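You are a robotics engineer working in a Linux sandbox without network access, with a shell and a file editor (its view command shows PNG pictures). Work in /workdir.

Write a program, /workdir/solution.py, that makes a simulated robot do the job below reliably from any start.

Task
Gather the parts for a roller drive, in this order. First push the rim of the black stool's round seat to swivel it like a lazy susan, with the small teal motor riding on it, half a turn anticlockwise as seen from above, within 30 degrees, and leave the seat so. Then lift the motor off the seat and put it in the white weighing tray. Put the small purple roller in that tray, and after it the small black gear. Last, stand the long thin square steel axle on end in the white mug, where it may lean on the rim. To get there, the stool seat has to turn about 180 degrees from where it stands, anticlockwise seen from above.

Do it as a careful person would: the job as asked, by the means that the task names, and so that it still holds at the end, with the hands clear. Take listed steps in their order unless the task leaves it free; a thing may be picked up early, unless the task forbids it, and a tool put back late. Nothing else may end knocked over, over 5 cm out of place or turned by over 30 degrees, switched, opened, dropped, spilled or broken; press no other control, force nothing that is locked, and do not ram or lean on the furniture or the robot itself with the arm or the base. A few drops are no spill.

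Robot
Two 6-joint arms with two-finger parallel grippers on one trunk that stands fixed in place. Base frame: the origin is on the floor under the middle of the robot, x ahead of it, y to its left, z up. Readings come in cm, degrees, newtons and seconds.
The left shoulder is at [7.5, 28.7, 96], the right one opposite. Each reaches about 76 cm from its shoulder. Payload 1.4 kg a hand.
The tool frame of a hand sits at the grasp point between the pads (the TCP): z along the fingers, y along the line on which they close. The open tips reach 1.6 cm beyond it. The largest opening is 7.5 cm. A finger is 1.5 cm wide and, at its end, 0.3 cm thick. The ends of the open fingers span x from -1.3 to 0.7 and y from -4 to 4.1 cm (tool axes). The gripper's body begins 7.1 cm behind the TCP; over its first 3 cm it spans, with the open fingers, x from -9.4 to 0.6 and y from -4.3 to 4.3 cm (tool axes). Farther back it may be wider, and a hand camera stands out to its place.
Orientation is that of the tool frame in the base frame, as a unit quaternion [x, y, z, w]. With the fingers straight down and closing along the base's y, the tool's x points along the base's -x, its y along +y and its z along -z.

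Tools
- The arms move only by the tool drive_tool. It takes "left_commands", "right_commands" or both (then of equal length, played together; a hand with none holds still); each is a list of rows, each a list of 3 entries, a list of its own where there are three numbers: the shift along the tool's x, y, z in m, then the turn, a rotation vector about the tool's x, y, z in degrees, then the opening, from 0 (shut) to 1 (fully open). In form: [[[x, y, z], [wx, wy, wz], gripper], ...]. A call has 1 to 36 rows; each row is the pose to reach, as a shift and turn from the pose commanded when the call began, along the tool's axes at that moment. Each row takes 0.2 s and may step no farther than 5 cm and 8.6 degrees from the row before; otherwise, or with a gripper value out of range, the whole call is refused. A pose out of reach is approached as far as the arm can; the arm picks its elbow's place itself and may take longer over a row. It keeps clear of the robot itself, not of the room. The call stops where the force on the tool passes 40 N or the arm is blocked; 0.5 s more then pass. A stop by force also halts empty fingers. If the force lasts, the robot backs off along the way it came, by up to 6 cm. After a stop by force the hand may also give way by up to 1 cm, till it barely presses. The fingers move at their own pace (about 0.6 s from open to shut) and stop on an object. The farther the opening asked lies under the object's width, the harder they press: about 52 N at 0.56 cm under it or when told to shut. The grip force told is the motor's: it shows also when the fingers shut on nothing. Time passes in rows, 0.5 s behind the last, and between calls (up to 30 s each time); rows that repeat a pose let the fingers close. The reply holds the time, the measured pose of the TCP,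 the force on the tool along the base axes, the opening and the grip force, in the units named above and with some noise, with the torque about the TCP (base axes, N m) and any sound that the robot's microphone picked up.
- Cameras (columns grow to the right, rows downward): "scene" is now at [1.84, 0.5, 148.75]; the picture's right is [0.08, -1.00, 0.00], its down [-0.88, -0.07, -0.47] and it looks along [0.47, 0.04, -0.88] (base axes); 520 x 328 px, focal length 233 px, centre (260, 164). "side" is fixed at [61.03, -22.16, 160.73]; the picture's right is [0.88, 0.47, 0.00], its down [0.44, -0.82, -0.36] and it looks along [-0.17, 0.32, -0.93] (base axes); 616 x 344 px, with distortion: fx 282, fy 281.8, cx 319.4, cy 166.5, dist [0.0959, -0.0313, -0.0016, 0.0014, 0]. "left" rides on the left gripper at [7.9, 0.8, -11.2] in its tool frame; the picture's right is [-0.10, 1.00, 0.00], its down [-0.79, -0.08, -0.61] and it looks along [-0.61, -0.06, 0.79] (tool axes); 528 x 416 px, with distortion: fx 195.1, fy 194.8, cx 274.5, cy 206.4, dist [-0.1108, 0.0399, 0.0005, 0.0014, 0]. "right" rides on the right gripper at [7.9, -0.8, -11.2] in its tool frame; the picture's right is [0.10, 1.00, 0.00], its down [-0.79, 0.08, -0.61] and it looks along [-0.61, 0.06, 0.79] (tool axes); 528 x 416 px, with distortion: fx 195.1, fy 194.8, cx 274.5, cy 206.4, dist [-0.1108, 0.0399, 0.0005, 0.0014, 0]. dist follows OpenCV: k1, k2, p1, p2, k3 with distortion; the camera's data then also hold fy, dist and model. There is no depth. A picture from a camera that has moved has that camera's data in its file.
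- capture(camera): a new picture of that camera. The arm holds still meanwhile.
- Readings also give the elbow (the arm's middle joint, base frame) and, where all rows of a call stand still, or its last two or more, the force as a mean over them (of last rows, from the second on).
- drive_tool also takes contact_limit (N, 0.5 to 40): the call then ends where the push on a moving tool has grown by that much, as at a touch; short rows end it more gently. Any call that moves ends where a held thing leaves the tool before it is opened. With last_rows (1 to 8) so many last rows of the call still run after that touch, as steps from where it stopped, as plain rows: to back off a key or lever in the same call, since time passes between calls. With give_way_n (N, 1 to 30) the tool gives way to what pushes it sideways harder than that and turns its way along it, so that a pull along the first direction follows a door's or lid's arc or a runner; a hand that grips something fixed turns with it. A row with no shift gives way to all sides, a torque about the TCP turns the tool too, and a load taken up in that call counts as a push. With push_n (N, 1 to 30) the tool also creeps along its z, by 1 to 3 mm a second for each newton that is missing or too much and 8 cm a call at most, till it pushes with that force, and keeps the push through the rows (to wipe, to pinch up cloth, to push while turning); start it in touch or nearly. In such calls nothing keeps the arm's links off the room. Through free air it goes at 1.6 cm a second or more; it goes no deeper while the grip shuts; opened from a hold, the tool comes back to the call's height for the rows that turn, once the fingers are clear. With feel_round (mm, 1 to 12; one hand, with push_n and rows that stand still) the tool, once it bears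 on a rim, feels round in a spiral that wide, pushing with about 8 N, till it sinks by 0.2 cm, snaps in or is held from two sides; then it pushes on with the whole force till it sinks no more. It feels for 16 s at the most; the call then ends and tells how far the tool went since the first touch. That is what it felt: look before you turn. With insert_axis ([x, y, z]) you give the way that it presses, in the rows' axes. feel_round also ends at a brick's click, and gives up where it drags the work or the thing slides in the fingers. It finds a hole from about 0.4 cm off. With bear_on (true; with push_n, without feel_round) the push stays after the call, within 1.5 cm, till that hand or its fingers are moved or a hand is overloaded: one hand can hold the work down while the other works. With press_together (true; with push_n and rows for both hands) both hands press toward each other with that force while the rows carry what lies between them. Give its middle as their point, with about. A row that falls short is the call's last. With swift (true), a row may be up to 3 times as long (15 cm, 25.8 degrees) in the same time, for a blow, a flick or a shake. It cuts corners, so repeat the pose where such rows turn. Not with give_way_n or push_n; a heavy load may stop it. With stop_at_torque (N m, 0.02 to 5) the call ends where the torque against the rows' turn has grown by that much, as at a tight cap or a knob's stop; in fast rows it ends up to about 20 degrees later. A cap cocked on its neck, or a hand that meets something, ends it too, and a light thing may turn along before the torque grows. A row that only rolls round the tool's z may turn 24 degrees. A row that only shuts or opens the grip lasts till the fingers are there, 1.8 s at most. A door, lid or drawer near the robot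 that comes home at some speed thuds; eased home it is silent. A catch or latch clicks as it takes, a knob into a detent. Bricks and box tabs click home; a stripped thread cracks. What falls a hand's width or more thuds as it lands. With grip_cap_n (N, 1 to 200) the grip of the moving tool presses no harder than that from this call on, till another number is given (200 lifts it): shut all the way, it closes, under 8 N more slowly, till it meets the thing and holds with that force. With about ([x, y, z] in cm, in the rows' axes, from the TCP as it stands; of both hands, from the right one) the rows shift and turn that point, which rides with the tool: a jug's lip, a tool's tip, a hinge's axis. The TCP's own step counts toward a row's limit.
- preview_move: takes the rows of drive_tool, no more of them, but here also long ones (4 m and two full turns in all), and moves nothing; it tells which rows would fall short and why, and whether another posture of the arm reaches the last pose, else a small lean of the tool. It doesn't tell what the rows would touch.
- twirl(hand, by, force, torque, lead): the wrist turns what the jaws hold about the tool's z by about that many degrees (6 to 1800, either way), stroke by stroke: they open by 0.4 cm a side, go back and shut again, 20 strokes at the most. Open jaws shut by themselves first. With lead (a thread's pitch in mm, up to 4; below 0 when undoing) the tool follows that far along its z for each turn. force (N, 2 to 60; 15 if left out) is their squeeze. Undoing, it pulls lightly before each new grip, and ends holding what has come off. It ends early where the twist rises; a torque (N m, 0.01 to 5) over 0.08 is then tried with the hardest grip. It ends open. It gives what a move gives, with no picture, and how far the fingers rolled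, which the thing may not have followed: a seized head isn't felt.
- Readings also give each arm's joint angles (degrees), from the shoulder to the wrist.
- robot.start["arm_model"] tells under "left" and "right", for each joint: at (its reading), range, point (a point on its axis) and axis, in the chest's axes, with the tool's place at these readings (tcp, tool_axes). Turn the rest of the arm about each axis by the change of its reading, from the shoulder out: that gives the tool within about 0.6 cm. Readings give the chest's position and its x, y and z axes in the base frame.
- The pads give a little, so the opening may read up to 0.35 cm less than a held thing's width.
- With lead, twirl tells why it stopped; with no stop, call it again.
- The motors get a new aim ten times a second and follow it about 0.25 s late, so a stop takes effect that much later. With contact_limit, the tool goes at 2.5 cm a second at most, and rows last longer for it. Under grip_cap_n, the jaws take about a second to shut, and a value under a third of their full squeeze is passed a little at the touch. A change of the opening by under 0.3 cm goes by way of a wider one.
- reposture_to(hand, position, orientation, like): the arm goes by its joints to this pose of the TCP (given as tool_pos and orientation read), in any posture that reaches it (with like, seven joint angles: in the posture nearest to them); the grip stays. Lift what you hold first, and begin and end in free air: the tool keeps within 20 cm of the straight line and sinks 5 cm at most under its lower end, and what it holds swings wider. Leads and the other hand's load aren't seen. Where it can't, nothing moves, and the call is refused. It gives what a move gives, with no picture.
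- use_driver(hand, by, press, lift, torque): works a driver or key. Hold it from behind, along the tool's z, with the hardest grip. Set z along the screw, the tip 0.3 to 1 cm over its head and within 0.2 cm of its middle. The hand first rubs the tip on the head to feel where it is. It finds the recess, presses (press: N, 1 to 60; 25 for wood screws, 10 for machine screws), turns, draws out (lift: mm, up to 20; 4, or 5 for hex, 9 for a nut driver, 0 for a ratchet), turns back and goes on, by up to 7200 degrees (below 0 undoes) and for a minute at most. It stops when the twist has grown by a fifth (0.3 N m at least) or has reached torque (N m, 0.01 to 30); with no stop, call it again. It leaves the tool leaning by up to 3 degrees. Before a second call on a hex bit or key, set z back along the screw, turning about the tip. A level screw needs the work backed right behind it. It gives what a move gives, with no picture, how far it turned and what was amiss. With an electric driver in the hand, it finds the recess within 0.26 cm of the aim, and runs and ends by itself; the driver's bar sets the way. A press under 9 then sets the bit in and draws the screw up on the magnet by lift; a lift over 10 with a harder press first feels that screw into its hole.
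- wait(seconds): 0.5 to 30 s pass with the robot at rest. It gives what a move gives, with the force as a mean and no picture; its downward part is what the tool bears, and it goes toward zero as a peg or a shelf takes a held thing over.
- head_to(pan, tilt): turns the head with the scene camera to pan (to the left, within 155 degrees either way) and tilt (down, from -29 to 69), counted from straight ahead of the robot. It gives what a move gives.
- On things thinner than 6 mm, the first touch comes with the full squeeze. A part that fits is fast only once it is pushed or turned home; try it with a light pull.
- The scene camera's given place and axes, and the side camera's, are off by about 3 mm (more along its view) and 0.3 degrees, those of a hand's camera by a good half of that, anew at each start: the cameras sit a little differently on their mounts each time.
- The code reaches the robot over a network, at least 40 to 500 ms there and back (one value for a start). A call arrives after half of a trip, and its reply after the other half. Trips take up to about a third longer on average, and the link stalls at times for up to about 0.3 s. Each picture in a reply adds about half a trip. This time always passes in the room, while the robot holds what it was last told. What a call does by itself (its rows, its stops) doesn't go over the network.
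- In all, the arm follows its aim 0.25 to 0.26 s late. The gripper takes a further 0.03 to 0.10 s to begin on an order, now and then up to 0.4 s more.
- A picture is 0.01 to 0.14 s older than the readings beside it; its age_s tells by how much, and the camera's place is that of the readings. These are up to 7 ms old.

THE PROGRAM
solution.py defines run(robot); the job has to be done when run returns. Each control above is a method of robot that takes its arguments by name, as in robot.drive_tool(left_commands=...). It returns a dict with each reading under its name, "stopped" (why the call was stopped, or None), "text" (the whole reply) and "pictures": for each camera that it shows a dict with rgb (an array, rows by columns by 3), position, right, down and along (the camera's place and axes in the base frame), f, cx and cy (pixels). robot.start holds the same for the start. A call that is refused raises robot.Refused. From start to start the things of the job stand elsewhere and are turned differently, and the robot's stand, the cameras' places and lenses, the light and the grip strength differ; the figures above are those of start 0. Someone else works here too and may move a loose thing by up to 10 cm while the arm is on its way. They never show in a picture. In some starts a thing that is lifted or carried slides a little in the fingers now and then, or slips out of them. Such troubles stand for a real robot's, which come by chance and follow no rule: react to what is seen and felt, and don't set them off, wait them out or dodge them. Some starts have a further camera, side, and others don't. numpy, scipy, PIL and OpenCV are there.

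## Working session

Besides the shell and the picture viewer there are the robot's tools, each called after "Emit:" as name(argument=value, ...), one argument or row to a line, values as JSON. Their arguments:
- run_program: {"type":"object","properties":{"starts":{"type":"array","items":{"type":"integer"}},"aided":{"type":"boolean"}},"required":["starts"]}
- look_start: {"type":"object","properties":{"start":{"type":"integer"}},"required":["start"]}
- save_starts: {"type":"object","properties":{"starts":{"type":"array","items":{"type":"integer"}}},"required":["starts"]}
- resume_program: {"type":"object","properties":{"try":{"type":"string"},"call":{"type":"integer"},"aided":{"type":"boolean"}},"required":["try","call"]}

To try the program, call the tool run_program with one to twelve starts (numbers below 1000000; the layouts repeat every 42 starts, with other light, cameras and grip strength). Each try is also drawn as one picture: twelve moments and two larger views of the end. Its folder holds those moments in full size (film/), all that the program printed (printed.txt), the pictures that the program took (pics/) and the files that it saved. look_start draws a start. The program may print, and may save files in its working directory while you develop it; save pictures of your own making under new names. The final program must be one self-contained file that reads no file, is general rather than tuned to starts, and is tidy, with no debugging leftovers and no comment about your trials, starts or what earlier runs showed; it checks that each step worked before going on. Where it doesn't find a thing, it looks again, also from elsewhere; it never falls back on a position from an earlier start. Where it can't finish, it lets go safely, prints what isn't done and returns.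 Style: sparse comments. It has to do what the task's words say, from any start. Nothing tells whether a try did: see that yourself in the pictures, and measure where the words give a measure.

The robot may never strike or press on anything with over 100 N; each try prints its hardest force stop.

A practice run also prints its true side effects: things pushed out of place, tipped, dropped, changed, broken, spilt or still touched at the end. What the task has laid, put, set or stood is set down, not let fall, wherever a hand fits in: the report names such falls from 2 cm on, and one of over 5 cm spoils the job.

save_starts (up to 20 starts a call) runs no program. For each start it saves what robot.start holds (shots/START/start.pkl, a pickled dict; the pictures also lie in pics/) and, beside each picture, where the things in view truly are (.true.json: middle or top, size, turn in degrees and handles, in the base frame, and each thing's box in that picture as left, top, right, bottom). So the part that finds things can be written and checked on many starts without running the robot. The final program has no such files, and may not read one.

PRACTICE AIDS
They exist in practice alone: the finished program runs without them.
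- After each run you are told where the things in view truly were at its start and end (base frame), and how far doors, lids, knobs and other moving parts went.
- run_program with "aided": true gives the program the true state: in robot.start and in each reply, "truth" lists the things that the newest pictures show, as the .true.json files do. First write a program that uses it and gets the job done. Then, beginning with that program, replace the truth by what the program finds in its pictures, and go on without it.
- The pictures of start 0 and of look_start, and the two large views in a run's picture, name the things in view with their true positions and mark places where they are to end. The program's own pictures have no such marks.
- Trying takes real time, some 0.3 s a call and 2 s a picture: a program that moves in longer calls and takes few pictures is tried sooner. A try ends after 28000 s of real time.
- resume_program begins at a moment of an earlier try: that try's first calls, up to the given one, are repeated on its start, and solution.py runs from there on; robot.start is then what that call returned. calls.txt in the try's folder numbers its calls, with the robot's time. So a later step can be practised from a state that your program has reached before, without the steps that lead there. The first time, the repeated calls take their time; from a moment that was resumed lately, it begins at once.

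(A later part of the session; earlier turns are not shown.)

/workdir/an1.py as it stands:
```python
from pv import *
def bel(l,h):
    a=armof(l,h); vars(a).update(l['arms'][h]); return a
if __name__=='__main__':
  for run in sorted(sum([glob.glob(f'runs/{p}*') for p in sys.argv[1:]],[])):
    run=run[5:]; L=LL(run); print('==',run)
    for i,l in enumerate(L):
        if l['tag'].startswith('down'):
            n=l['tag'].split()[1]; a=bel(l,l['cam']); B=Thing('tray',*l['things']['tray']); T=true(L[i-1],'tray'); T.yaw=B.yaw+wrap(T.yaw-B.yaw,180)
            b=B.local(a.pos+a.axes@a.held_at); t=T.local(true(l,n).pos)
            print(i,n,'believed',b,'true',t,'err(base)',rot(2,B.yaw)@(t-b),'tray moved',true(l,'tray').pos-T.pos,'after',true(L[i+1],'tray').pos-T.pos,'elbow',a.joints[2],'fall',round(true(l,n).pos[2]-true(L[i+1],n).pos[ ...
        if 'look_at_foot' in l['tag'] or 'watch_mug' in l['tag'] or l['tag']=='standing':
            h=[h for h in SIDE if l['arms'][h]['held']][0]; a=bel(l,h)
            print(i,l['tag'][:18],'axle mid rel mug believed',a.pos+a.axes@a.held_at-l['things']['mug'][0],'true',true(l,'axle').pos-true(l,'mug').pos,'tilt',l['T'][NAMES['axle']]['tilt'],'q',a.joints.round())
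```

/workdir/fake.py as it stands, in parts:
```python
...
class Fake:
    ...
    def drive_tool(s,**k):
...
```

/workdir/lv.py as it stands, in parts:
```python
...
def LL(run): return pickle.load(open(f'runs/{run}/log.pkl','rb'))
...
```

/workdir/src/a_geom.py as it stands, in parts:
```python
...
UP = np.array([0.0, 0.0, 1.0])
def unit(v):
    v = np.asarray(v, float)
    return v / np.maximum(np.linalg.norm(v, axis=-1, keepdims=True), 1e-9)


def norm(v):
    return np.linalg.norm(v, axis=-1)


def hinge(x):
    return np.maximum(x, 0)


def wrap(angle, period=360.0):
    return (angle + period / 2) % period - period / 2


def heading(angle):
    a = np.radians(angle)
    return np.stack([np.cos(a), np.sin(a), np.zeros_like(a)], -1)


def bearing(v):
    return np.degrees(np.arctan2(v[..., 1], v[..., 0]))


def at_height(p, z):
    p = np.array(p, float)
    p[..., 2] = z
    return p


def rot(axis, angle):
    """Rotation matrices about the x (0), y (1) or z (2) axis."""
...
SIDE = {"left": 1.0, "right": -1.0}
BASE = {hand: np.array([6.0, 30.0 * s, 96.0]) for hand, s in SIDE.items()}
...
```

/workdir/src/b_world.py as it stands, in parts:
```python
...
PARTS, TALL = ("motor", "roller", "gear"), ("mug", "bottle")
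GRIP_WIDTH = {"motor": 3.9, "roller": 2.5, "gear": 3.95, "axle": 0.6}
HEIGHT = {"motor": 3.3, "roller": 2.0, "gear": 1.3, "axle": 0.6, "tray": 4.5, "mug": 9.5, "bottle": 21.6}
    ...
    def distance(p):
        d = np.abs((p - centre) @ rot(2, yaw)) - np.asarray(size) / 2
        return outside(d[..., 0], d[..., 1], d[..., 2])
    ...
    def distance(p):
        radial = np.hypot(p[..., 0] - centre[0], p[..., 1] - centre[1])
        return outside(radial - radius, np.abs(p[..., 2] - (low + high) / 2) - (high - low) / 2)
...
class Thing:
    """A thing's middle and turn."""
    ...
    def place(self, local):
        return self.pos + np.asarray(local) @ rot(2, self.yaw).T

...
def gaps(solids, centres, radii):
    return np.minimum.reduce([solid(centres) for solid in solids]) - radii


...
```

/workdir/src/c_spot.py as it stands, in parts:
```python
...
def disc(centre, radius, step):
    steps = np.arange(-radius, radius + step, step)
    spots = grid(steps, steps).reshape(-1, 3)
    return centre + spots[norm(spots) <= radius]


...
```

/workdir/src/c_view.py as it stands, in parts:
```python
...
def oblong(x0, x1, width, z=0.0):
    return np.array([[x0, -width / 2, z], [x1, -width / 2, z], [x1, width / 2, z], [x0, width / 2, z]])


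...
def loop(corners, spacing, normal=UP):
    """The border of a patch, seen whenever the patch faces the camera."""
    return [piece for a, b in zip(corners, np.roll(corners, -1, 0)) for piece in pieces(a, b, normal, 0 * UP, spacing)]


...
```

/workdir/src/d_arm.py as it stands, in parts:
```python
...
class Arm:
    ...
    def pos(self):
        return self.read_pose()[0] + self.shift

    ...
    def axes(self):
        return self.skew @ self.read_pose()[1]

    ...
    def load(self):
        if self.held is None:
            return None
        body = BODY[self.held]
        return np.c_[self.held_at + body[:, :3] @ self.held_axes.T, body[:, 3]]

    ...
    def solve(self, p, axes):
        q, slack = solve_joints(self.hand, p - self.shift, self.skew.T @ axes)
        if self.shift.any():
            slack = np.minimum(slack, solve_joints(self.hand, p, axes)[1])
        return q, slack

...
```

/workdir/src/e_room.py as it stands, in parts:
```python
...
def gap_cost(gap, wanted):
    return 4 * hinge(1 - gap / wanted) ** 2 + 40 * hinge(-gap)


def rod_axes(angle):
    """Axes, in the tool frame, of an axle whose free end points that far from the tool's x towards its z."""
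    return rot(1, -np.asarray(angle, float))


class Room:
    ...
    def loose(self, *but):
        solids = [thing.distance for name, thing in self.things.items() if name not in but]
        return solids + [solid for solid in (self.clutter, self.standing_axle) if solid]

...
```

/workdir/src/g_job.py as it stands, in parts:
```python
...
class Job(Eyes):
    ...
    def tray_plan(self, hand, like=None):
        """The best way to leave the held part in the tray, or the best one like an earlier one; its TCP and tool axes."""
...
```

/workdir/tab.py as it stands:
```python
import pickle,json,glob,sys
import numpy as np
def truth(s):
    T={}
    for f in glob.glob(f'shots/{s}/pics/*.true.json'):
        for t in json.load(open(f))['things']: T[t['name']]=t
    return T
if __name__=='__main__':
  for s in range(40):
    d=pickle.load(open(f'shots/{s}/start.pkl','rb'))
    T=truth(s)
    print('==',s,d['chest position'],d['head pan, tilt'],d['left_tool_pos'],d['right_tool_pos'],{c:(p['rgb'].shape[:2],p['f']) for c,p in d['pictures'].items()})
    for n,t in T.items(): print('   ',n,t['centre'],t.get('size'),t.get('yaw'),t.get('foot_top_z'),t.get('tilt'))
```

```bash
cd /workdir && ./build.sh >/dev/null; cat > st.py <<'E'
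import pickle,glob,time,sys,os,io,contextlib
exec(''.join(open('/workdir/src/'+f).read() for f in('a_geom.py','b_world.py','c_view.py','c_look.py','c_spot.py','d_arm.py','e_room.py','f_eyes.py','g_job.py')))
from lv import LL
from mont import mont
np.set_printoptions(precision=2,suppress=True,linewidth=200)
NAMES={'motor':'spare motor','roller':'roller','gear':'small spur gear','axle':'square axle','tray':'weighing tray','mug':'mug','seat':'stool seat','bottle':'water bottle'}
def true(l,n):
    t=l['T'][NAMES[n]]; p=np.array(t['centre']); yaw=t.get('yaw',0)+90*(n=='motor')
    return Thing(n,p-1.9*heading(yaw)*(n=='mug'),yaw)
class R:
    Refused=KeyError
    def __init__(s,l): s.start=l['r']; s.l=l
    def capture(s,camera): return {'pictures':{camera:s.l['pic']}}
def job_at(l):
    j=Job(R(l)); j.seat,j.bench_yaw,j.edge=l['room']; j.things={n:Thing(n,*v) for n,v in l['things'].items()}
    for h in SIDE: vars(j.arms[h]).update(l['arms'][h])
    return j
E
for s in 64 77; do grep -n "tray plan\|tray has\|down \|released" runs/013_start$s/out.txt | head -22 | cut -c1-200; done
```

```text
26:tray plan motor cost 25.1 [ 1.65  1.04  0.68 25.23  2.15  5.96  1.07 -2.65  3.97 -2.78] q [-18.  85.  32.  -2.   3.   5.]
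29:tray plan motor cost 24.3 [ 1.71  1.31  0.76 25.88 -0.13  4.89  1.12 -2.52  4.07 -2.68] q [-19.  83.  34.  -3.   3.   5.]
31:tray plan motor cost 24.0 [ 1.73  1.25  0.79 26.03  0.44  3.95  1.1  -2.51  4.08 -2.67] q [-18.  82.  36.  -5.   3.   4.]
33:  down motor w 3.74 obj [76.3, 8.1, 77.8] tilt 35 in read tool [1.21 0.21 1.51] held_at [-0.03  0.    1.16] call 75 pic 13
34:  released motor w 4.52 obj [77.0, 8.1, 75.9] tilt 0 in read tool [ 8.57 -0.46  8.2 ] held_at None call 79 pic 14
38:  tray has motor err [ 0.11 -0.    0.  ] true local [-1.03 -0.85 -0.3 ] tilt 0
48:tray plan roller cost 31.1 [ 4.33 -2.83  3.67 29.07 21.74  7.67  1.5  -2.8 ] q [-21.  82.  33.   5.  28.   4.]
51:tray plan roller cost 30.5 [ 4.31 -2.82  3.7  29.   22.99  6.81  1.43 -2.83] q [-22.  83.  31.   3.  31.   4.]
53:tray plan roller cost 30.6 [ 4.31 -2.82  3.65 28.78 22.59  6.95  1.47 -2.84] q [-22.  83.  32.   4.  30.   4.]
55:  down roller w 2.34 obj [75.2, 12.6, 79.0] tilt 26 in read tool [ 0.72 -0.    1.52] held_at [ 0.24 -0.    0.58] call 119 pic 23
56:  released roller w 3.12 obj [83.0, 9.2, 75.6] tilt 90 in read tool [ 2.16 -6.13 13.45] held_at None call 123 pic 24
61:  tray has motor err [ 0.13 -0.03  0.  ] true local [-1.03 -0.85 -0.3 ] tilt 0
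62:  tray has roller err [ 0.27 -0.33 -0.35] true local [ 4.56  1.57 -0.6 ] tilt 90
73:tray plan gear cost 57.0 [  4.71  -1.39   0.45  19.67  34.34 -85.32] q [-22.  78.  66. -32.  40. -88.]
76:tray plan gear cost 55.1 [  4.62  -2.33   0.11  20.63  35.46 -83.03] q [-22.  80.  61. -32.  43. -85.]
78:tray plan gear cost 55.2 [  4.62  -2.33   0.13  20.88  35.01 -83.37] q [-21.  79.  63. -31.  42. -86.]
82:tray plan gear cost 56.3 [  4.68  -1.85   0.09  20.52  35.26 -84.65] q [-22.  78.  64. -30.  41. -88.]
86:tray plan gear cost 54.5 [  4.61  -2.35   0.14  21.38  35.48 -83.16] q [-22.  81.  58. -28.  43. -85.]
88:tray plan gear cost 54.6 [  4.6   -2.35   0.42  21.32  35.2  -83.08] q [-21.  79.  61. -29.  43. -86.]
92:tray plan gear cost 54.8 [  4.55  -2.29   0.82  27.27  31.84 -91.9 ] q [-20.  75.  64. -20.  36. -95.]
97:tray plan gear cost 53.8 [  4.59  -2.35   0.41  22.7   34.75 -85.28] q [-21.  81.  56. -26.  41. -87.]
99:tray plan gear cost 54.1 [  4.6   -2.35   0.43  21.52  35.46 -83.5 ] q [-21.  80.  58. -27.  43. -86.]
27:tray plan motor cost 24.1 [  0.63   0.23   0.92  21.32  13.4  -20.44   4.31   0.8   -3.67   2.5 ] q [-14.  86.  31.  -5.  16. -21.]
30:tray plan motor cost 25.3 [  0.76   0.28   0.83  21.03  13.04 -22.17   4.45   0.76  -3.67   2.38] q [-13.  87.  29.  -5.  14. -22.]
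32:tray plan motor cost 29.4 [  1.     0.34   1.09  19.74  12.68 -27.71   4.58   0.74  -3.67   2.39] q [-12.  88.  29.  -7.  12. -28.]
34:  down motor w 3.7 obj [79.3, 16.0, 78.1] tilt 36 in read tool [0.83 0.34 1.37] held_at [ 0.82 -0.    1.66] call 79 pic 13
35:  released motor w 4.51 obj [79.9, 15.7, 75.9] tilt 0 in read tool [8.21 2.83 6.89] held_at None call 83 pic 14
39:  tray has motor err [0.09 0.01 0.  ] true local [-1.08  0.21 -0.3 ] tilt 0
55:tray plan roller cost 26.8 [ -2.65   2.56   3.52  21.34   4.71 -20.82   4.43   1.23] q [-15.  86.  31.  -6.   4. -21.]
58:tray plan roller cost 29.4 [ -2.61   2.61   3.68  20.35   5.78 -22.55   4.44   0.75] q [-14.  87.  29.  -6.   6. -22.]
60:tray plan roller cost 36.6 [ -2.47   2.76   4.09  17.64   9.32 -27.58   4.44   0.75] q [-15.  89.  29.  -9.   9. -28.]
62:  down roller w 2.33 obj [78.6, 12.1, 79.4] tilt 30 in read tool [0.16 0.23 0.19] held_at [ 0.34 -0.    0.38] call 125 pic 26
63:  released roller w 3.12 obj [79.0, 11.7, 75.6] tilt 90 in read tool [6.07 2.19 5.5 ] held_at None call 129 pic 27
68:  tray has motor err [0.08 0.05 0.  ] true local [-1.08  0.21 -0.3 ] tilt 0
69:  tray has roller err [ 0.34 -0.48 -0.35] true local [ 2.67 -1.44 -0.6 ] tilt 90
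78:tray plan gear cost 64.7 [ -3.7    3.26   0.84  32.3    4.88 106.87] q [-21.  90.  30.   3.  10. 104.]
81:tray plan gear cost 65.8 [ -3.64   3.27   0.66  31.36   2.18 105.19] q [-20.  91.  29.   2.   6. 103.]
83:tray plan gear cost 68.5 [ -2.32   3.29   0.62  33.08   1.76 109.48] q [-19.  90.  30.   4.   6. 108.]
86:tray plan gear cost 63.4 [ -3.67   3.28   0.63  32.48   3.5  107.83] q [-21.  89.  32.   2.   8. 105.]
89:tray plan gear cost 65.9 [ -3.56   3.29   0.61  31.     1.21 105.31] q [-20.  91.  29.   1.   4. 104.]
91:tray plan gear cost 68.3 [ -2.06   3.3    0.87  32.12   0.92 108.22] q [-19.  89.  31.   3.   4. 107.]
94:tray plan gear cost 62.9 [ -3.57   3.27   1.01  32.89   3.99 107.97] q [-21.  88.  32.   3.   9. 105.]
97:tray plan gear cost 66.4 [ -2.32   3.29   0.83  33.08   1.45 109.22] q [-19.  89.  30.   4.   4. 109.]
99:tray plan gear cost 69.1 [ -1.95   3.31   1.18  30.28   1.45 106.26] q [-19.  90.  30.   1.   4. 105.]
```

```bash
cd /workdir && cat tab2.py; python3 tab2.py | cut -c1-200; ls shots | tr '\n' ' '
```

```text
from tab import *
for s in range(42):
    d=pickle.load(open(f'shots/{s}/start.pkl','rb'))
    T=truth(s)
    g=lambda n:(('%.0f,%.0f'%tuple(T[n]['centre'][:2]))+('/%.0f'%T[n]['yaw'] if n in('square axle','mug') else '')) if n in T else '-'
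    r=np.hypot(*(np.array(T['spare motor']['centre'])-T['stool seat']['centre'])[:2]) if 'spare motor' in T else -1
    print(s,'pan%.0f'%d['head pan, tilt'][0],'L',np.round(d['left_tool_pos']).astype(int),'R',np.round(d['right_tool_pos']).astype(int),'seat',g('stool seat'),'mot',g('spare motor'),'r%.1f'%r,'tray',g('weighing tray'),'rol',g('roller'),'gear',g('small spur gear'),'ax',g('square axle'),'mug',g('mug'),'lid',g('lid'),len(d['pictures']))
0 pan4 L [ 26  10 103] R [ 26  -9 103] seat 45,0 mot 43,-8 r7.7 tray 70,7 rol 55,-8 gear 52,10 ax 67,-20/0 mug 55,23/123 lid 57,35 4
1 pan-3 L [ 25  11 103] R [ 40 -30  88] seat 45,5 mot 45,-6 r11.2 tray 78,14 rol 52,10 gear 58,14 ax 67,-15/0 mug 61,23/173 lid 57,40 4
2 pan22 L [ 30  15 103] R [ 26  -9 103] seat 50,5 mot 59,-3 r12.1 tray 71,9 rol 61,-6 gear 56,22 ax 72,-15/0 mug 77,21/0 lid 62,40 4
3 pan2 L [ 30  15 103] R [ 30 -15 103] seat 45,0 mot 48,-2 r3.9 tray 75,5 rol 54,-8 gear 52,0 ax 67,-20/0 mug 62,16/179 lid 57,35 4
4 pan-6 L [ 29  16 103] R [ 25 -12 103] seat 50,0 mot 47,6 r7.1 tray 72,3 rol 61,-12 gear 56,20 ax 72,-20/0 mug 70,17/166 lid 62,35 4
5 pan-7 L [ 30  15 103] R [ 26  -7 103] seat 50,5 mot 57,6 r7.2 tray 79,19 rol 64,8 gear 56,11 ax 72,-15/0 mug 62,21/177 lid 62,40 4
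6 pan-19 L [ 25  11 103] R [ 26  -8 103] seat 45,0 mot 49,6 r6.9 tray 76,7 rol 52,-2 gear 65,10 ax 67,-20/0 mug 56,19/-169 lid 57,35 4
7 pan12 L [ 29  15 103] R [ 29 -15 103] seat 45,0 mot 48,1 r2.6 tray 66,8 rol 54,-10 gear 55,8 ax 67,-20/0 mug 54,23/-68 lid 57,35 4
8 pan19 L [ 26   8 103] R [ 25 -12 103] seat 45,0 mot 54,4 r10.3 tray 68,3 rol 54,-12 gear 57,2 ax 67,-20/0 mug 56,18/65 lid 57,35 4
9 pan24 L [ 30  16 103] R [ 40 -30  88] seat 45,5 mot 52,13 r10.6 tray 67,11 rol 63,-4 gear 52,8 ax 67,-15/0 mug 67,25/0 lid 57,40 4
10 pan2 L [ 30  15 103] R [ 26  -8 103] seat 45,5 mot 56,8 r11.3 tray 67,7 rol 52,-11 gear 51,16 ax 67,-15/0 mug 69,22/15 lid 57,40 4
11 pan-7 L [ 25  10 103] R [ 26  -8 103] seat 45,0 mot 48,-1 r3.5 tray 64,6 rol 56,-6 gear 53,14 ax 67,-20/0 mug 67,18/6 lid 57,35 4
12 pan-16 L [ 25  11 103] R [ 29 -16 103] seat 50,-5 mot 53,2 r8.2 tray 78,8 rol 59,-14 gear 60,-7 ax 72,-25/0 mug 60,16/-24 lid 62,30 4
13 pan15 L [ 29  16 103] R [ 40 -30  88] seat 45,5 mot 45,2 r2.9 tray 77,7 rol 55,14 gear 53,24 ax 67,-15/0 mug 80,28/91 lid 57,40 4
14 pan-49 L [ 32  30 102] R [ 24 -31 103] seat 39,-32 mot 43,-36 r6.1 tray 69,-50 rol 52,-41 gear 65,-36 ax 40,-62/-45 mug 62,-26/-138 lid - 4
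15 pan7 L [ 25  10 103] R [ 26  -9 103] seat 45,0 mot 49,-2 r4.3 tray 73,3 rol 62,6 gear 53,10 ax 67,-20/0 mug 73,17/19 lid 57,35 4
16 pan-12 L [ 30  15 103] R [ 25 -11 103] seat 45,0 mot 43,-5 r5.3 tray 73,3 rol 57,1 gear 56,8 ax 67,-20/0 mug 70,15/0 lid 57,35 4
17 pan-6 L [ 26   9 103] R [ 26  -9 103] seat 45,0 mot 47,8 r8.5 tray 71,4 rol 59,-13 gear 56,-6 ax 67,-20/0 mug 55,22/118 lid 57,35 4
18 pan14 L [ 30  15 103] R [ 30 -16 103] seat 45,0 mot 47,5 r5.1 tray 74,5 rol 52,-7 gear 56,1 ax 67,-20/0 mug 67,18/5 lid 57,35 4
19 pan8 L [ 25  12 103] R [ 30 -15 102] seat 45,0 mot 48,-11 r10.9 tray 74,3 rol 55,-3 gear 58,6 ax 67,-20/0 mug 55,20/14 lid 57,35 4
20 pan-2 L [ 25  12 103] R [ 26  -9 103] seat 50,-5 mot 52,6 r11.1 tray 74,0 rol 65,-20 gear 58,12 ax 72,-25/0 mug 72,15/0 lid 62,30 4
21 pan22 L [ 25  10 103] R [ 26  -8 103] seat 45,0 mot 45,8 r8.2 tray 75,8 rol 59,-4 gear 65,3 ax 67,-20/0 mug 59,23/-90 lid 57,35 4
22 pan24 L [ 28  18 103] R [ 26  -9 103] seat 50,5 mot 56,3 r6.7 tray 78,9 rol 66,3 gear 58,10 ax 72,-15/0 mug 68,20/179 lid 62,40 4
23 pan-20 L [ 26   9 103] R [ 30 -16 103] seat 50,-5 mot 54,-15 r10.9 tray 75,0 rol 57,-9 gear 58,14 ax 72,-25/0 mug 72,15/0 lid 62,30 4
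24 pan8 L [ 25  10 103] R [ 25 -11 103] seat 45,5 mot 57,5 r11.7 tray 76,10 rol 60,-1 gear 65,6 ax 67,-15/0 mug 72,21/-170 lid - 4
25 pan-13 L [ 29  17 103] R [ 25 -11 103] seat 45,0 mot 43,8 r8.5 tray 68,2 rol 55,0 gear 52,13 ax 67,-20/0 mug 78,16/6 lid 57,35 4
26 pan-13 L [ 26  10 103] R [ 25 -11 103] seat 45,0 mot 48,-0 r3.4 tray 77,4 rol 62,-12 gear 52,7 ax 67,-20/0 mug 73,18/-165 lid 57,35 4
27 pan-8 L [ 26   9 103] R [ 25 -11 103] seat 50,0 mot 54,-0 r3.9 tray 76,6 rol 61,-0 gear 57,20 ax 72,-20/0 mug 62,11/175 lid 62,35 4
28 pan25 L [ 28  17 103] R [ 26 -10 103] seat 45,5 mot 48,16 r11.6 tray 70,8 rol 62,1 gear 54,15 ax 67,-15/0 mug 69,21/-90 lid 57,40 4
29 pan14 L [ 25  12 103] R [ 26  -9 103] seat 45,0 mot 55,1 r10.4 tray 72,6 rol 59,-2 gear 52,11 ax 67,-20/0 mug 67,20/0 lid 57,35 4
30 pan-6 L [ 25  10 103] R [ 26  -7 103] seat 45,0 mot 46,6 r6.3 tray 67,7 rol 56,3 gear 52,13 ax 67,-20/0 mug 67,20/0 lid 57,35 4
31 pan3 L [ 32  24 103] R [ 26  -8 103] seat 45,5 mot 49,6 r4.1 tray 71,12 rol 53,6 gear 57,23 ax 67,-15/0 mug 67,25/0 lid 57,40 4
32 pan-7 L [ 29  17 103] R [ 26  -9 103] seat 45,5 mot 50,-4 r10.8 tray 72,8 rol 52,-8 gear 59,12 ax 67,-15/0 mug 62,22/-175 lid 57,40 4
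33 pan14 L [ 25  10 103] R [ 25 -11 103] seat 45,0 mot 51,4 r6.8 tray 70,3 rol 59,-5 gear 53,14 ax 67,-20/0 mug 69,17/16 lid 57,35 4
34 pan-44 L [ 31  30 103] R [ 24 -31 103] seat 39,-32 mot 37,-34 r2.4 tray 71,-46 rol 48,-40 gear 52,-35 ax 40,-62/-45 mug 60,-28/145 lid - 4
35 pan-3 L [ 30  15 103] R [ 25 -11 103] seat 45,5 mot 45,4 r0.5 tray 80,15 rol 55,-11 gear 56,11 ax 67,-15/0 mug 62,21/146 lid 57,40 4
36 pan12 L [ 28  18 103] R [ 25 -10 103] seat 50,0 mot 47,2 r3.8 tray 78,8 rol 62,2 gear 62,12 ax 72,-20/0 mug 72,20/0 lid 62,35 4
37 pan12 L [ 30  15 103] R [ 40 -30  88] seat 50,5 mot 54,15 r10.7 tray 78,16 rol 57,2 gear 63,8 ax 72,-15/0 mug 61,22/-167 lid 62,40 4
38 pan8 L [ 26   9 103] R [ 25 -11 103] seat 50,-5 mot 57,-3 r7.2 tray 69,2 rol 56,1 gear 58,14 ax 72,-25/0 mug 72,15/0 lid 62,30 4
39 pan-27 L [ 30  30 102] R [ 24 -34 103] seat 46,-25 mot 55,-26 r8.8 tray 78,-35 rol 57,-37 gear 53,-27 ax 47,-54/-45 mug 68,-20/44 lid - 4
40 pan-4 L [ 26   9 103] R [ 26  -9 103] seat 45,0 mot 51,2 r6.7 tray 68,2 rol 55,-10 gear 51,13 ax 67,-20/0 mug 66,16/1 lid 57,35 4
41 pan16 L [ 30  15 103] R [ 26  -9 103] seat 45,5 mot 50,-6 r11.8 tray 71,10 rol 52,-2 gear 52,17 ax 67,-15/0 mug 64,22/11 lid 57,40 4
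0 1 10 11 12 13 14 15 16 17 18 19 2 20 21 22 23 24 25 26 27 28 29 3 30 31 32 33 34 35 36 37 38 39 4 40 41 5 6 7 8 9 
```

```bash
cd /workdir && cat > t21.py <<'E'
from st import *
from tab import truth
rows=[]
for s in range(42):
    T=truth(s); l={'T':T}; tr=true(l,'tray'); h=min(SIDE,key=lambda h:norm((tr.pos-BASE[h])[:2])); d=norm((tr.pos-BASE[h])[:2]); way=unit((BASE[h]-tr.pos)*[1,1,0])
    edge=np.vstack([np.linspace(a,b,12) for a,b in zip(oblong(-6.25,6.25,9.5),np.roll(oblong(-6.25,6.25,9.5),1,0))])
    out=[]
    for n in('mug','roller','gear','axle'):
        t=true(l,n); out.append([round(float(t.distance(at_height(tr.place(edge)+k*way,min(t.pos[2],77))).min()),1) for k in (0,3.5)])
    rows.append((round(d,1),s,round(float(wrap(tr.yaw-bearing(way),180))),out))
for r in sorted(rows)[::-1]: print(*r)
E
python3 t21.py; grep -h "tray plan" runs/013_start*/out.txt | awk '{print $3,$5}' | sort | awk '{a[$1]=a[$1]" "$2} END{for(k in a) print k,a[k]}' | cut -c1-600; python3 an1.py 013 012 | grep "==\|fall" | awk '/==/{printf "\n%s ",$2} /fall/{printf "%s %s  ",$2,$NF}'
```

```text
75.8 26 15 [[5.6, 4.7], [13.7, 13.1], [16.8, 13.5], [18.6, 19.5]]
75.5 35 -67 [[6.7, 3.3], [27.4, 25.5], [17.5, 14.3], [22.3, 23.0]]
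75.3 22 3 [[2.9, 0.8], [4.3, 2.8], [11.4, 7.9], [17.4, 18.4]]
75.3 12 -24 [[7.3, 4.1], [22.4, 21.0], [15.6, 14.2], [24.5, 25.6]]
75.2 23 4 [[4.1, 3.1], [11.8, 10.2], [12.4, 9.0], [18.7, 20.0]]
75.1 36 -63 [[3.5, 1.9], [10.7, 7.6], [7.4, 4.3], [20.2, 21.3]]
74.5 27 -1 [[4.0, 0.5], [7.6, 5.5], [15.1, 11.6], [19.0, 20.1]]
74.3 13 24 [[10.0, 8.8], [13.7, 10.2], [19.1, 15.8], [16.3, 17.4]]
73.9 20 58 [[5.8, 2.9], [12.7, 13.0], [12.4, 9.5], [17.3, 18.7]]
73.9 5 78 [[6.1, 2.7], [9.5, 7.7], [14.5, 11.3], [26.6, 27.1]]
73.8 6 11 [[10.6, 7.2], [16.5, 13.8], [3.2, -0.3], [21.8, 22.5]]
73.6 3 -77 [[4.8, 1.3], [16.7, 14.4], [16.2, 12.9], [18.4, 19.5]]
73.5 1 41 [[6.5, 3.9], [17.4, 14.4], [9.7, 6.3], [21.1, 21.9]]
73.1 19 -74 [[14.2, 11.3], [12.5, 9.3], [9.0, 5.6], [15.8, 17.1]]
73.0 37 -77 [[6.1, 2.7], [16.7, 14.0], [8.6, 5.4], [24.7, 25.3]]
72.6 24 16 [[2.6, 1.6], [10.3, 8.5], [3.0, -0.3], [19.9, 20.9]]
72.5 21 21 [[9.8, 6.4], [11.3, 9.6], [2.2, -0.5], [22.8, 23.9]]
72.0 18 -84 [[3.4, 0.6], [16.3, 14.0], [9.6, 6.3], [17.4, 18.6]]
72.0 16 -73 [[1.8, 0.6], [9.6, 6.2], [10.8, 7.5], [16.1, 17.4]]
72.0 15 10 [[4.4, 3.7], [3.6, 0.2], [12.7, 9.2], [16.6, 17.9]]
71.8 39 -54 [[7.2, 5.2], [13.1, 10.0], [15.6, 12.2], [29.0, 26.6]]
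70.9 4 -59 [[2.9, 1.1], [9.2, 8.7], [13.4, 10.4], [15.8, 17.1]]
69.9 17 -19 [[11.2, 7.9], [14.9, 13.7], [10.4, 9.2], [16.2, 17.5]]
69.8 29 -80 [[3.5, 1.6], [6.0, 3.8], [13.9, 10.4], [19.0, 20.2]]
69.6 32 -76 [[4.8, 2.8], [16.5, 14.6], [6.7, 3.3], [16.5, 17.6]]
69.5 33 -67 [[2.9, 1.6], [5.3, 3.0], [11.0, 7.5], [16.4, 17.8]]
68.9 38 76 [[1.4, 1.6], [4.4, 1.0], [8.9, 5.5], [18.8, 20.2]]
68.6 2 -76 [[2.3, 1.8], [9.2, 9.1], [11.0, 7.6], [17.3, 18.4]]
68.1 25 29 [[5.1, 5.4], [5.1, 2.0], [9.3, 5.9], [16.1, 17.6]]
68.1 8 26 [[7.3, 4.5], [11.8, 11.3], [3.0, -0.2], [17.5, 18.9]]
68.1 0 10 [[7.9, 4.8], [12.6, 12.1], [10.2, 6.7], [21.0, 22.2]]
67.8 41 -79 [[3.5, 1.0], [13.1, 10.8], [12.5, 9.0], [17.4, 18.5]]
67.8 40 31 [[6.2, 4.3], [8.2, 7.5], [10.2, 6.8], [16.1, 17.6]]
67.7 28 -71 [[1.2, 0.1], [2.0, 0.7], [9.7, 6.4], [16.4, 17.6]]
67.2 34 -89 [[7.1, 4.9], [18.1, 14.6], [14.0, 10.5], [25.0, 23.1]]
67.1 31 21 [[5.0, 3.8], [10.7, 7.4], [8.0, 5.1], [21.2, 22.2]]
66.3 14 62 [[15.1, 13.1], [12.7, 9.6], [6.5, 4.0], [21.6, 19.9]]
65.3 30 -81 [[2.2, 1.7], [4.0, 0.5], [9.6, 6.1], [19.5, 20.7]]
65.0 10 31 [[5.1, 3.4], [14.5, 13.7], [8.2, 4.8], [16.1, 17.4]]
64.0 7 -50 [[6.9, 4.6], [12.5, 11.6], [3.5, 0.8], [19.7, 21.0]]
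63.4 9 -67 [[3.7, 2.3], [7.0, 8.4], [7.9, 4.7], [19.3, 20.3]]
62.8 11 23 [[3.3, 1.9], [6.1, 7.4], [3.6, 0.2], [21.0, 22.4]]
motor  1.2 1.2 1.4 14.4 15.7 16.3 19.3 19.5 21.0 24.0 24.0 24.1 24.3 25.1 25.3 25.5 25.9 27.3 27.7 29.1 29.4 3.0 3.2 3.4 33.8 4.5 40.6 40.8 42.3 48.3 5.1 5.1 5.2 5.2 5.2
gear  1.9 1.9 12.7 12.9 12.9 13.3 16.0 16.4 2.0 24.6 24.6 24.7 25.4 29.3 39.7 39.9 40.0 40.4 5.1 5.2 5.2 53.5 53.6 53.8 53.8 53.8 53.8 54.0 54.1 54.1 54.5 54.6 54.8 54.8 55.1 55.1 55.2 55.3 56.3 57.0 62.0 62.5 62.5 62.9 62.9 63.1 63.4 64.7 65.8 65.9 66.4 68.3 68.5 69.1 69.8 7.1 7.7 7.8 70.6 72.5 72.8 72.9 73.3 75.2 75.8 76.5 76.6 78.1 79.9
roller  15.0 16.0 17.0 17.8 17.9 18.3 2.8 2.8 26.8 29.4 3.0 3.5 3.5 3.8 30.5 30.6 30.7 30.7 31.1 31.3 33.2 33.4 33.7 36.6 5.7 5.8 50.9 53.1 6.1 6.7 60.2 7.7 7.9

012_start0 motor 0.9  roller 0.9  gear 1.7  
012_start1 motor 3.1  roller 2.4  gear 1.3  
012_start13 motor 1.7  roller 2.3  gear 2.7  
012_start14 motor 0.8  roller 0.2  gear 0.8  
013_start44 motor 1.0  roller 1.1  gear 1.8  
013_start45 motor 2.0  roller 2.2  gear 4.8  
013_start47 motor 3.2  roller 3.6  gear 4.8  
013_start54 motor 2.2  
013_start64 motor 1.9  roller 3.4  gear 3.2  
013_start65 motor 1.6  roller 2.8  gear 4.0  
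013_start67 motor 0.5  roller 2.0  gear 3.2  
013_start69 motor 3.4  roller 4.0  
013_start76 motor 0.7  roller 0.3  gear 0.6  
013_start77 motor 2.2  roller 3.8  
013_start79 motor 2.1  roller 2.1  gear 3.0  
013_start81 motor 1.8  roller 2.1  gear 2.4  
```

```bash
cd /workdir && python3 an1.py 013 012 | grep "tray moved" | sed -e 's/believed.*err(base)/err/' | cut -c1-150 | head -40; cat tab.py | head -20; python3 - <<'E'
from tab import truth
import json
T=truth(0)
for k,v in T.items(): print(k,{a:b for a,b in v.items() if a in('centre','size','yaw')})
E
```

```text
13 motor err [ 0.39 -0.51  0.04] tray moved [ 0.4 -0.1  0. ] after [ 0.4 -0.2  0. ] elbow 39.0 fall 0.9
23 roller err [ 0.3  -0.28  0.17] tray moved [0. 0. 0.] after [ 0.  -0.1  0. ] elbow 46.7 fall 0.9
33 gear err [0.16 0.01 0.32] tray moved [ 0.3 -0.1  0. ] after [-0.1  0.2  0. ] elbow 51.0 fall 1.7
14 motor err [0.57 0.16 0.13] tray moved [0. 0. 0.] after [0. 0. 0.] elbow 28.3 fall 3.1
24 roller err [0.52 0.23 0.28] tray moved [0. 0. 0.] after [0. 0. 0.] elbow 31.7 fall 2.4
34 gear err [0.14 0.17 0.  ] tray moved [-0.1  0.   0. ] after [-0.8  0.4  0. ] elbow 38.4 fall 1.3
14 motor err [ 0.28  0.13 -0.03] tray moved [0. 0. 0.] after [0. 0. 0.] elbow 34.8 fall 1.7
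24 roller err [0.58 0.   0.04] tray moved [0. 0. 0.] after [0. 0. 0.] elbow 47.4 fall 2.3
34 gear err [ 0.62 -0.66 -0.05] tray moved [-0.8  0.2  0. ] after [-2.8  0.5  0. ] elbow 61.3 fall 2.7
15 motor err [ 0.01  0.21 -0.05] tray moved [0. 0. 0.] after [0. 0. 0.] elbow 29.2 fall 0.8
25 roller err [ 0.12 -0.32  0.01] tray moved [0. 0. 0.] after [-0.5 -0.4  0. ] elbow 34.3 fall 0.2
35 gear err [ 0.04 -0.06 -0.07] tray moved [0. 0. 0.] after [-0.2  0.   0. ] elbow 38.4 fall 0.8
12 motor err [0.44 0.3  0.11] tray moved [0. 0. 0.] after [0.  0.1 0. ] elbow 37.2 fall 1.0
22 roller err [ 0.37  0.09 -0.1 ] tray moved [0. 0. 0.] after [-0.1  0.   0. ] elbow 41.2 fall 1.1
32 gear err [ 0.59 -0.02  0.33] tray moved [ 0.5 -0.4  0. ] after [ 0.5 -0.4  0. ] elbow 39.1 fall 1.8
13 motor err [-0.8   0.59 -1.41] tray moved [-1.   0.1  0. ] after [-1.   0.1  0. ] elbow 27.5 fall 2.0
23 roller err [ 0.27  0.   -0.07] tray moved [0. 0. 0.] after [0. 0. 0.] elbow 30.8 fall 2.2
33 gear err [0.3  0.2  0.34] tray moved [0. 0. 0.] after [0.1 0.1 0. ] elbow 28.8 fall 4.8
14 motor err [ 0.13  0.13 -0.13] tray moved [0. 0. 0.] after [0.1 0.  0. ] elbow 43.4 fall 3.2
24 roller err [0.3  0.18 0.13] tray moved [0. 0. 0.] after [0.1 0.2 0. ] elbow 40.6 fall 3.6
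34 gear err [0.14 0.52 0.1 ] tray moved [0. 0. 0.] after [-0.2  0.1  0. ] elbow 40.5 fall 4.8
13 motor err [ 0.39 -0.25 -0.25] tray moved [0. 0. 0.] after [0. 0. 0.] elbow 29.0 fall 2.2
13 motor err [ 0.17  0.19 -0.21] tray moved [0. 0. 0.] after [0. 0. 0.] elbow 30.2 fall 1.9
23 roller err [0.55 0.17 0.15] tray moved [0. 0. 0.] after [0. 0. 0.] elbow 32.9 fall 3.4
45 gear err [0.76 0.12 0.24] tray moved [0. 0. 0.] after [0.1 0.  0. ] elbow 32.3 fall 3.2
13 motor err [ 0.14  0.06 -0.17] tray moved [0. 0. 0.] after [0. 0. 0.] elbow 30.0 fall 1.6
23 roller err [-0.03 -0.21 -0.15] tray moved [0. 0. 0.] after [-0.1  0.1  0. ] elbow 29.9 fall 2.8
33 gear err [ 0.57  0.11 -0.  ] tray moved [0.1 0.1 0. ] after [0.1 0.1 0. ] elbow 37.1 fall 4.0
13 motor err [ 0.33 -0.49 -0.06] tray moved [0. 0. 0.] after [0. 0. 0.] elbow 29.0 fall 0.5
23 roller err [0.22 0.24 0.18] tray moved [0. 0. 0.] after [0. 0. 0.] elbow 30.5 fall 2.0
33 gear err [ 0.08 -0.01  0.16] tray moved [0. 0. 0.] after [0. 0. 0.] elbow 34.5 fall 3.2
12 motor err [ 0.37  0.12 -0.39] tray moved [0. 0. 0.] after [0. 0. 0.] elbow 28.4 fall 3.4
22 roller err [ 0.02 -0.1   0.16] tray moved [0. 0. 0.] after [0. 0. 0.] elbow 32.5 fall 4.0
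14 motor err [ 0.34  0.15 -0.05] tray moved [0. 0. 0.] after [0. 0. 0.] elbow 28.1 fall 0.7
24 roller err [-0.11  0.41  0.11] tray moved [0. 0. 0.] after [0.  0.4 0. ] elbow 36.2 fall 0.3
34 gear err [ 0.02  0.08 -0.  ] tray moved [-0.5  0.1  0. ] after [-0.6  0.5  0. ] elbow 41.1 fall 0.6
13 motor err [ 0.59  0.53 -0.26] tray moved [0. 0. 0.] after [0. 0. 0.] elbow 28.7 fall 2.2
26 roller err [ 0.9   0.48 -0.16] tray moved [0. 0. 0.] after [0. 0. 0.] elbow 28.2 fall 3.8
12 motor err [ 0.57  0.55 -0.41] tray moved [0. 0. 0.] after [0. 0. 0.] elbow 28.8 fall 2.1
26 roller err [0.68 0.29 0.32] tray moved [0. 0. 0.] after [0. 0. 0.] elbow 31.4 fall 2.1
import pickle,json,glob,sys
import numpy as np
def truth(s):
    T={}
    for f in glob.glob(f'shots/{s}/pics/*.true.json'):
        for t in json.load(open(f))['things']: T[t['name']]=t
    return T
if __name__=='__main__':
  for s in range(40):
    d=pickle.load(open(f'shots/{s}/start.pkl','rb'))
    T=truth(s)
    print('==',s,d['chest position'],d['head pan, tilt'],d['left_tool_pos'],d['right_tool_pos'],{c:(p['rgb'].shape[:2],p['f']) for c,p in d['pictures'].items()})
    for n,t in T.items(): print('   ',n,t['centre'],t.get('size'),t.get('yaw'),t.get('foot_top_z'),t.get('tilt'))
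stool seat {'centre': [45.0, 0.0, 46.3]}
spare motor {'centre': [43.1, -7.5, 51.1], 'size': [3.9, 6.2, 3.3], 'yaw': -151.0}
weighing tray {'centre': [70.1, 7.1, 76.2], 'size': [12.5, 9.5, 4.5], 'yaw': -10.0}
roller {'centre': [55.3, -7.9, 75.0], 'size': [2.5, 2.5, 2.0], 'yaw': -6.0}
small spur gear {'centre': [51.9, 10.0, 74.6], 'size': [4.0, 3.9, 1.3], 'yaw': 155.0}
square axle {'centre': [67.1, -20.0, 74.3], 'size': [20.1, 0.6, 0.6], 'yaw': 0.0}
mug {'centre': [55.2, 22.6, 78.7], 'size': [11.6, 7.8, 9.5], 'yaw': 123.0}
lid {'centre': [57.0, 35.0, 95.0], 'size': [3.2, 3.2, 1.3], 'yaw': -90.0}
water bottle {'centre': [57.0, 35.0, 84.6], 'size': [6.4, 6.4, 21.3], 'yaw': -90.0}
```

```bash
cd /workdir && cat > t22.py <<'E'
from st import *
from tab import truth
def layout(s):
    d=pickle.load(open(f'shots/{s}/start.pkl','rb')); l={'T':truth(s),'r':d}
    j=Job(R(l)); j.seat=np.array(l['T']['stool seat']['centre']); j.bench_yaw=-45.*(j.seat[1]<-15); j.edge=j.seat@heading(j.bench_yaw)+EDGE0
    j.things={n:true(l,n) for n in NAMES if n not in('seat','bottle')}
    j.things['bottle']=Thing('bottle',at_height(j.seat+rot(2,j.bench_yaw)@[12,35,0],84.8))
    return j
L=LL('013_start54')[3]; EDGE0=L['room'][2]-L['room'][0][0]
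def hold(j,h,name):
    a=j.arms[h]; a.held=name; a.held_at=np.array([0.5,0,1.5]) if name=='motor' else np.array([0.3,0,0.5 if name=='roller' else 0.9]); a.held_axes=rod_axes(180-TILT)
    j.readings[h+'_gripper_width']=GRIP_WIDTH[name]-0.15; j.things.pop(name)
TILT=35
def fill(j,h):
    out=[]
    for name in PARTS:
        hold(j,h,name); a=j.arms[h]
        with contextlib.redirect_stdout(io.StringIO()) as f: way,p,axes=j.tray_plan(h)
        c=p+axes@a.held_at; z=74.3+HEIGHT[name]/2
        j.things[name]=Thing(name,at_height(c,z),bearing(axes@a.held_axes[:,0])); a.held=None
        out.append(f"{float(f.getvalue().split()[4]):5.1f} f{c[2]-z:.1f} p{way[3]:.0f} r{way[5]:4.0f} e{a.solve(p,axes)[0][2]:.0f}")
    return ' | '.join(out)
if __name__=='__main__':
  for s in map(int,sys.argv[1:]):
    for most in (0,4,8):
        j=layout(s); tr=j.things['tray']; h=min(SIDE,key=lambda h:norm((tr.pos-BASE[h])[:2]))
        shifts=disc(0*UP,most,0.5) if most else np.zeros((1,3)); walls=tr.place(np.array(loop(oblong(-6.25,6.25,9.5,-1.8),1))[:,0])
        room=gaps(j.loose('tray','motor'),walls+shifts[:,None],0).min(1)
        k=np.argmin(hinge(norm((tr.pos+shifts-BASE[h])[:,:2])-66)+gap_cost(room,3)+0.2*norm(shifts)); tr.pos+=shifts[k]
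        print(s,most,shifts[k][:2],f"room {room[k]:.1f} d {norm((tr.pos-BASE[h])[:2]):.1f}",fill(j,h),flush=True)
E
export OMP_NUM_THREADS=1; (time python3 t22.py 26 35 22 12 23 36 27 13 > o1.txt) 2>&1 | grep real & python3 t22.py 20 5 6 3 1 37 24 18 16 > o2.txt; wait; cat o1.txt o2.txt
```

```text
real	0m35.540s
26 0 [0. 0.] room 5.6 d 75.8  28.1 f3.2 p21 r  -6 e31 |  23.8 f2.9 p31 r  12 e33 |  31.5 f4.2 p21 r  -4 e33
26 4 [-3.5  1.5] room 4.4 d 72.0   7.7 f1.3 p27 r -15 e32 |   9.5 f2.3 p40 r -11 e39 |  15.6 f2.5 p35 r -10 e50
26 8 [-7.5  2.5] room 3.8 d 67.9   2.5 f0.5 p47 r -18 e37 |   6.2 f1.2 p33 r -26 e31 |  21.6 f3.5 p30 r   6 e32
35 0 [0. 0.] room 6.8 d 75.5  30.4 f3.2 p20 r -18 e29 |  31.6 f3.3 p24 r  24 e29 |  30.2 f4.1 p20 r -23 e30
35 4 [-4.  0.] room 2.8 d 71.6   8.5 f1.6 p28 r -18 e31 |  21.6 f3.6 p31 r -33 e31 |  21.8 f3.3 p27 r -18 e31
35 8 [-5.5  5.5] room 2.1 d 69.1  14.1 f2.2 p34 r  35 e33 |  24.9 f3.5 p35 r  16 e33 |  34.3 f4.0 p25 r -40 e31
22 0 [0. 0.] room 3.2 d 75.3  26.3 f2.3 p27 r  -3 e30 |  37.4 f3.4 p27 r  13 e32 |  68.9 f4.6 p17 r  31 e29
22 4 [-4.  0.] room 1.7 d 71.4   9.4 f1.4 p32 r  -3 e51 |  16.0 f2.6 p36 r -10 e35 |  23.0 f3.7 p20 r -35 e30
22 8 [-7.5  1. ] room 1.6 d 67.8   3.1 f0.4 p46 r  -3 e43 |   8.3 f2.3 p33 r  -4 e31 |  14.8 f2.3 p31 r  -1 e33
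12 0 [0. 0.] room 7.5 d 75.3  28.2 f2.3 p24 r  -5 e31 |  33.5 f3.4 p25 r  -8 e29 |  61.9 f5.2 p14 r -43 e29
12 4 [-3.5  1.5] room 3.9 d 71.6   9.1 f1.6 p28 r -38 e34 |  12.0 f2.7 p35 r -28 e32 |  16.7 f3.0 p34 r  -3 e31
12 8 [-8.  0.] room 1.9 d 67.7   3.9 f0.8 p42 r -24 e34 |  12.0 f2.6 p35 r  -3 e33 |  25.4 f3.7 p53 r  56 e33
23 0 [0. 0.] room 4.4 d 75.2  21.6 f1.8 p25 r   0 e32 |  25.3 f3.0 p30 r  11 e33 |  40.1 f4.3 p20 r  -9 e31
23 4 [-3.5  1.5] room 3.1 d 71.4   7.8 f1.2 p38 r   1 e33 |  16.4 f2.8 p32 r -18 e32 |  21.0 f3.7 p21 r  16 e29
23 8 [-7.5  2.5] room 3.4 d 67.3   2.2 f0.6 p47 r  -8 e44 |   4.8 f1.6 p33 r  -4 e31 |   8.5 f2.0 p32 r  -2 e35
36 0 [0. 0.] room 3.6 d 75.1  24.1 f2.8 p22 r -19 e30 |  22.9 f3.3 p28 r -13 e39 |  28.9 f4.1 p20 r -22 e30
36 4 [-4.  0.] room 2.8 d 71.2   7.0 f1.5 p35 r  -8 e32 |  11.8 f2.4 p33 r -16 e31 |  20.0 f3.3 p24 r  16 e31
36 8 [-5.5  0.5] room 2.0 d 69.7   4.5 f0.8 p37 r  -7 e33 |  10.4 f2.3 p40 r -30 e41 |  15.5 f3.1 p31 r -14 e32
27 0 [0. 0.] room 4.0 d 74.5  47.6 f4.2 p25 r  10 e30 |  44.7 f3.9 p27 r -33 e31 |  83.0 f5.2 p12 r -34 e29
27 4 [-2.  0.] room 2.1 d 72.6  35.3 f3.5 p33 r  -4 e31 |  28.2 f3.4 p32 r -27 e30 |  36.7 f4.2 p22 r -33 e30
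27 8 [-2.  0.] room 2.1 d 72.6  35.3 f3.5 p33 r  -4 e31 |  28.2 f3.4 p32 r -27 e30 |  36.7 f4.2 p22 r -33 e30
13 0 [0. 0.] room 10.0 d 74.3  15.0 f2.3 p26 r -17 e32 |  17.1 f2.9 p36 r  14 e34 |  23.8 f3.6 p25 r  13 e38
13 4 [-3.5  1.5] room 8.5 d 70.5   4.9 f1.2 p29 r -15 e34 |   6.4 f1.4 p43 r -18 e35 |  23.2 f3.6 p26 r  15 e31
13 8 [-7.5  2.5] room 6.0 d 66.3   1.5 f0.4 p50 r -18 e43 |   3.6 f1.2 p36 r  -0 e32 |  12.0 f2.8 p39 r  14 e40
20 0 [0. 0.] room 5.8 d 73.9  13.4 f2.3 p24 r  15 e31 |  13.9 f2.5 p26 r -24 e31 |  18.1 f3.5 p36 r  -8 e32
20 4 [-3.5  1.5] room 2.8 d 70.1   4.8 f1.7 p36 r  26 e33 |   6.1 f1.6 p36 r -33 e38 |  12.1 f2.8 p45 r -11 e34
20 8 [-7.5  1.5] room 2.7 d 66.4   0.8 f0.6 p46 r  20 e34 |   2.5 f0.9 p46 r  35 e33 |   7.4 f2.2 p53 r  34 e40
5 0 [0. 0.] room 6.1 d 73.9  21.4 f2.1 p24 r  13 e30 |  30.0 f3.6 p23 r  31 e30 |  28.0 f3.6 p22 r -28 e29
5 4 [-4.  0.] room 2.3 d 69.9  17.2 f3.1 p34 r   2 e31 |  18.3 f3.3 p35 r -36 e32 |  20.1 f2.9 p30 r -33 e32
5 8 [-5.5 -3. ] room 2.0 d 69.0  13.0 f2.9 p40 r  14 e34 |  23.0 f3.6 p45 r  37 e31 |  25.6 f3.9 p31 r   2 e30
6 0 [0. 0.] room 3.2 d 73.8  16.3 f2.6 p21 r  29 e31 |  11.8 f2.1 p32 r  -4 e33 |  14.2 f2.7 p33 r  -7 e43
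6 4 [-1.  2.] room 1.9 d 72.3  10.4 f1.7 p25 r -16 e31 |   8.9 f2.1 p39 r  -9 e33 |  22.8 f3.4 p40 r  55 e35
6 8 [-7.5  2.5] room 0.6 d 65.9   6.3 f1.1 p39 r  -5 e47 |   8.9 f1.8 p56 r -72 e35 |   6.3 f1.8 p53 r -12 e38
3 0 [0. 0.] room 5.0 d 73.6  14.1 f1.9 p26 r  -5 e31 |  15.7 f2.7 p28 r  -3 e33 |  29.9 f4.2 p18 r -18 e29
3 4 [-4.  0.] room 1.8 d 69.9   3.3 f0.8 p36 r  -9 e33 |   9.5 f2.5 p38 r -12 e32 |  10.1 f2.4 p32 r -27 e31
3 8 [-7.5 -2.5] room 2.6 d 67.6   1.4 f0.6 p43 r -15 e34 |   4.1 f1.6 p48 r -14 e34 |   6.7 f2.2 p40 r -43 e31
1 0 [0. 0.] room 6.6 d 73.5  11.5 f2.3 p24 r -12 e31 |  10.6 f2.4 p30 r -23 e30 |  17.1 f3.1 p33 r -16 e33
1 4 [-4.  0.] room 4.4 d 69.6   5.5 f1.1 p33 r -16 e32 |   9.5 f2.2 p47 r -30 e33 |  18.5 f2.9 p40 r -11 e39
1 8 [-7.5  0.5] room 2.3 d 66.1   3.5 f1.4 p38 r -32 e36 |   5.7 f2.0 p50 r -34 e39 |  10.1 f2.2 p50 r -29 e35
37 0 [0. 0.] room 6.1 d 73.0  11.5 f1.8 p26 r -11 e32 |  17.6 f2.6 p31 r -15 e31 |  18.4 f3.4 p25 r  31 e29
37 4 [-3.5  1.5] room 2.6 d 69.3   7.6 f2.1 p36 r   7 e31 |  18.7 f2.8 p33 r  28 e32 |  23.4 f3.8 p42 r   6 e31
37 8 [-4.5  5.5] room 1.8 d 67.7  10.9 f2.4 p45 r  -7 e31 |  17.1 f3.0 p40 r -42 e31 |  17.1 f2.7 p33 r -39 e30
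24 0 [0. 0.] room 2.6 d 72.6   9.3 f1.2 p33 r -14 e35 |  15.5 f2.8 p31 r -17 e49 |  25.1 f3.8 p26 r   0 e33
24 4 [-1.5  1. ] room 1.6 d 70.9   8.0 f1.6 p28 r -12 e33 |   8.2 f1.9 p42 r -11 e37 |  22.6 f3.4 p37 r  24 e43
24 8 [-7.5 -2.5] room 0.6 d 66.2   4.7 f1.0 p36 r -18 e52 |   7.4 f1.8 p55 r  27 e37 |   8.0 f2.1 p39 r -11 e72
18 0 [0. 0.] room 3.7 d 72.0   8.2 f1.0 p31 r  -5 e32 |  11.4 f2.6 p34 r  -4 e34 |  10.8 f2.7 p27 r -21 e31
18 4 [-4.  0.] room 1.8 d 68.3   1.6 f0.6 p41 r  -2 e37 |   5.0 f1.6 p43 r  -5 e32 |   5.9 f1.8 p35 r -19 e33
18 8 [-7. -1.] room 2.8 d 65.9   1.4 f0.4 p46 r  -7 e40 |   3.0 f0.7 p43 r -16 e33 |   6.2 f2.0 p50 r -15 e45
16 0 [0. 0.] room 2.0 d 72.0   9.0 f1.6 p31 r  -4 e32 |  14.7 f2.9 p33 r   1 e33 |  22.8 f3.8 p27 r  -2 e32
16 4 [-4.  0.] room 2.0 d 68.3   2.9 f1.1 p40 r -16 e36 |   3.8 f1.7 p47 r -10 e34 |   5.7 f1.9 p37 r -32 e32
16 8 [-7.  -0.5] room 2.7 d 65.7   0.9 f0.4 p47 r  -6 e37 |   3.5 f1.6 p44 r -15 e35 |   9.1 f2.5 p53 r -33 e36
```

```bash
cd /workdir && grep -n "down gear" runs/013_start47/out.txt runs/013_start45/out.txt; cat > solution.py <<'E'
import numpy as np
from scipy.spatial.transform import Rotation
def run(robot):
    R=Rotation.from_quat(robot.start['left_orientation']).as_matrix()
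    r=robot.drive_tool(left_commands=[[(R.T@[-0.0005*k,0,0.005*k]).tolist(),[0,0,0],0] for k in range(1,9)])
    print(robot.start['left_tool_pos'],r['left_tool_pos'])
    r=robot.drive_tool(left_commands=[[[0,0,0],[0,0,0],0.65]]*4)
    robot.wait(seconds=2)
E
```

```text
runs/013_start47/out.txt:87:  down gear w 3.78 obj [76.5, 17.5, 79.7] tilt 44 in read tool [0.19 0.28 1.43] held_at [ 0.2  -0.    1.08] call 162 pic 34
runs/013_start45/out.txt:78:  down gear w 3.82 obj [74.7, 1.8, 79.7] tilt 50 in read tool [-0.4  -0.71 -0.75] held_at [ 0.44 -0.    0.95] call 163 pic 33
```

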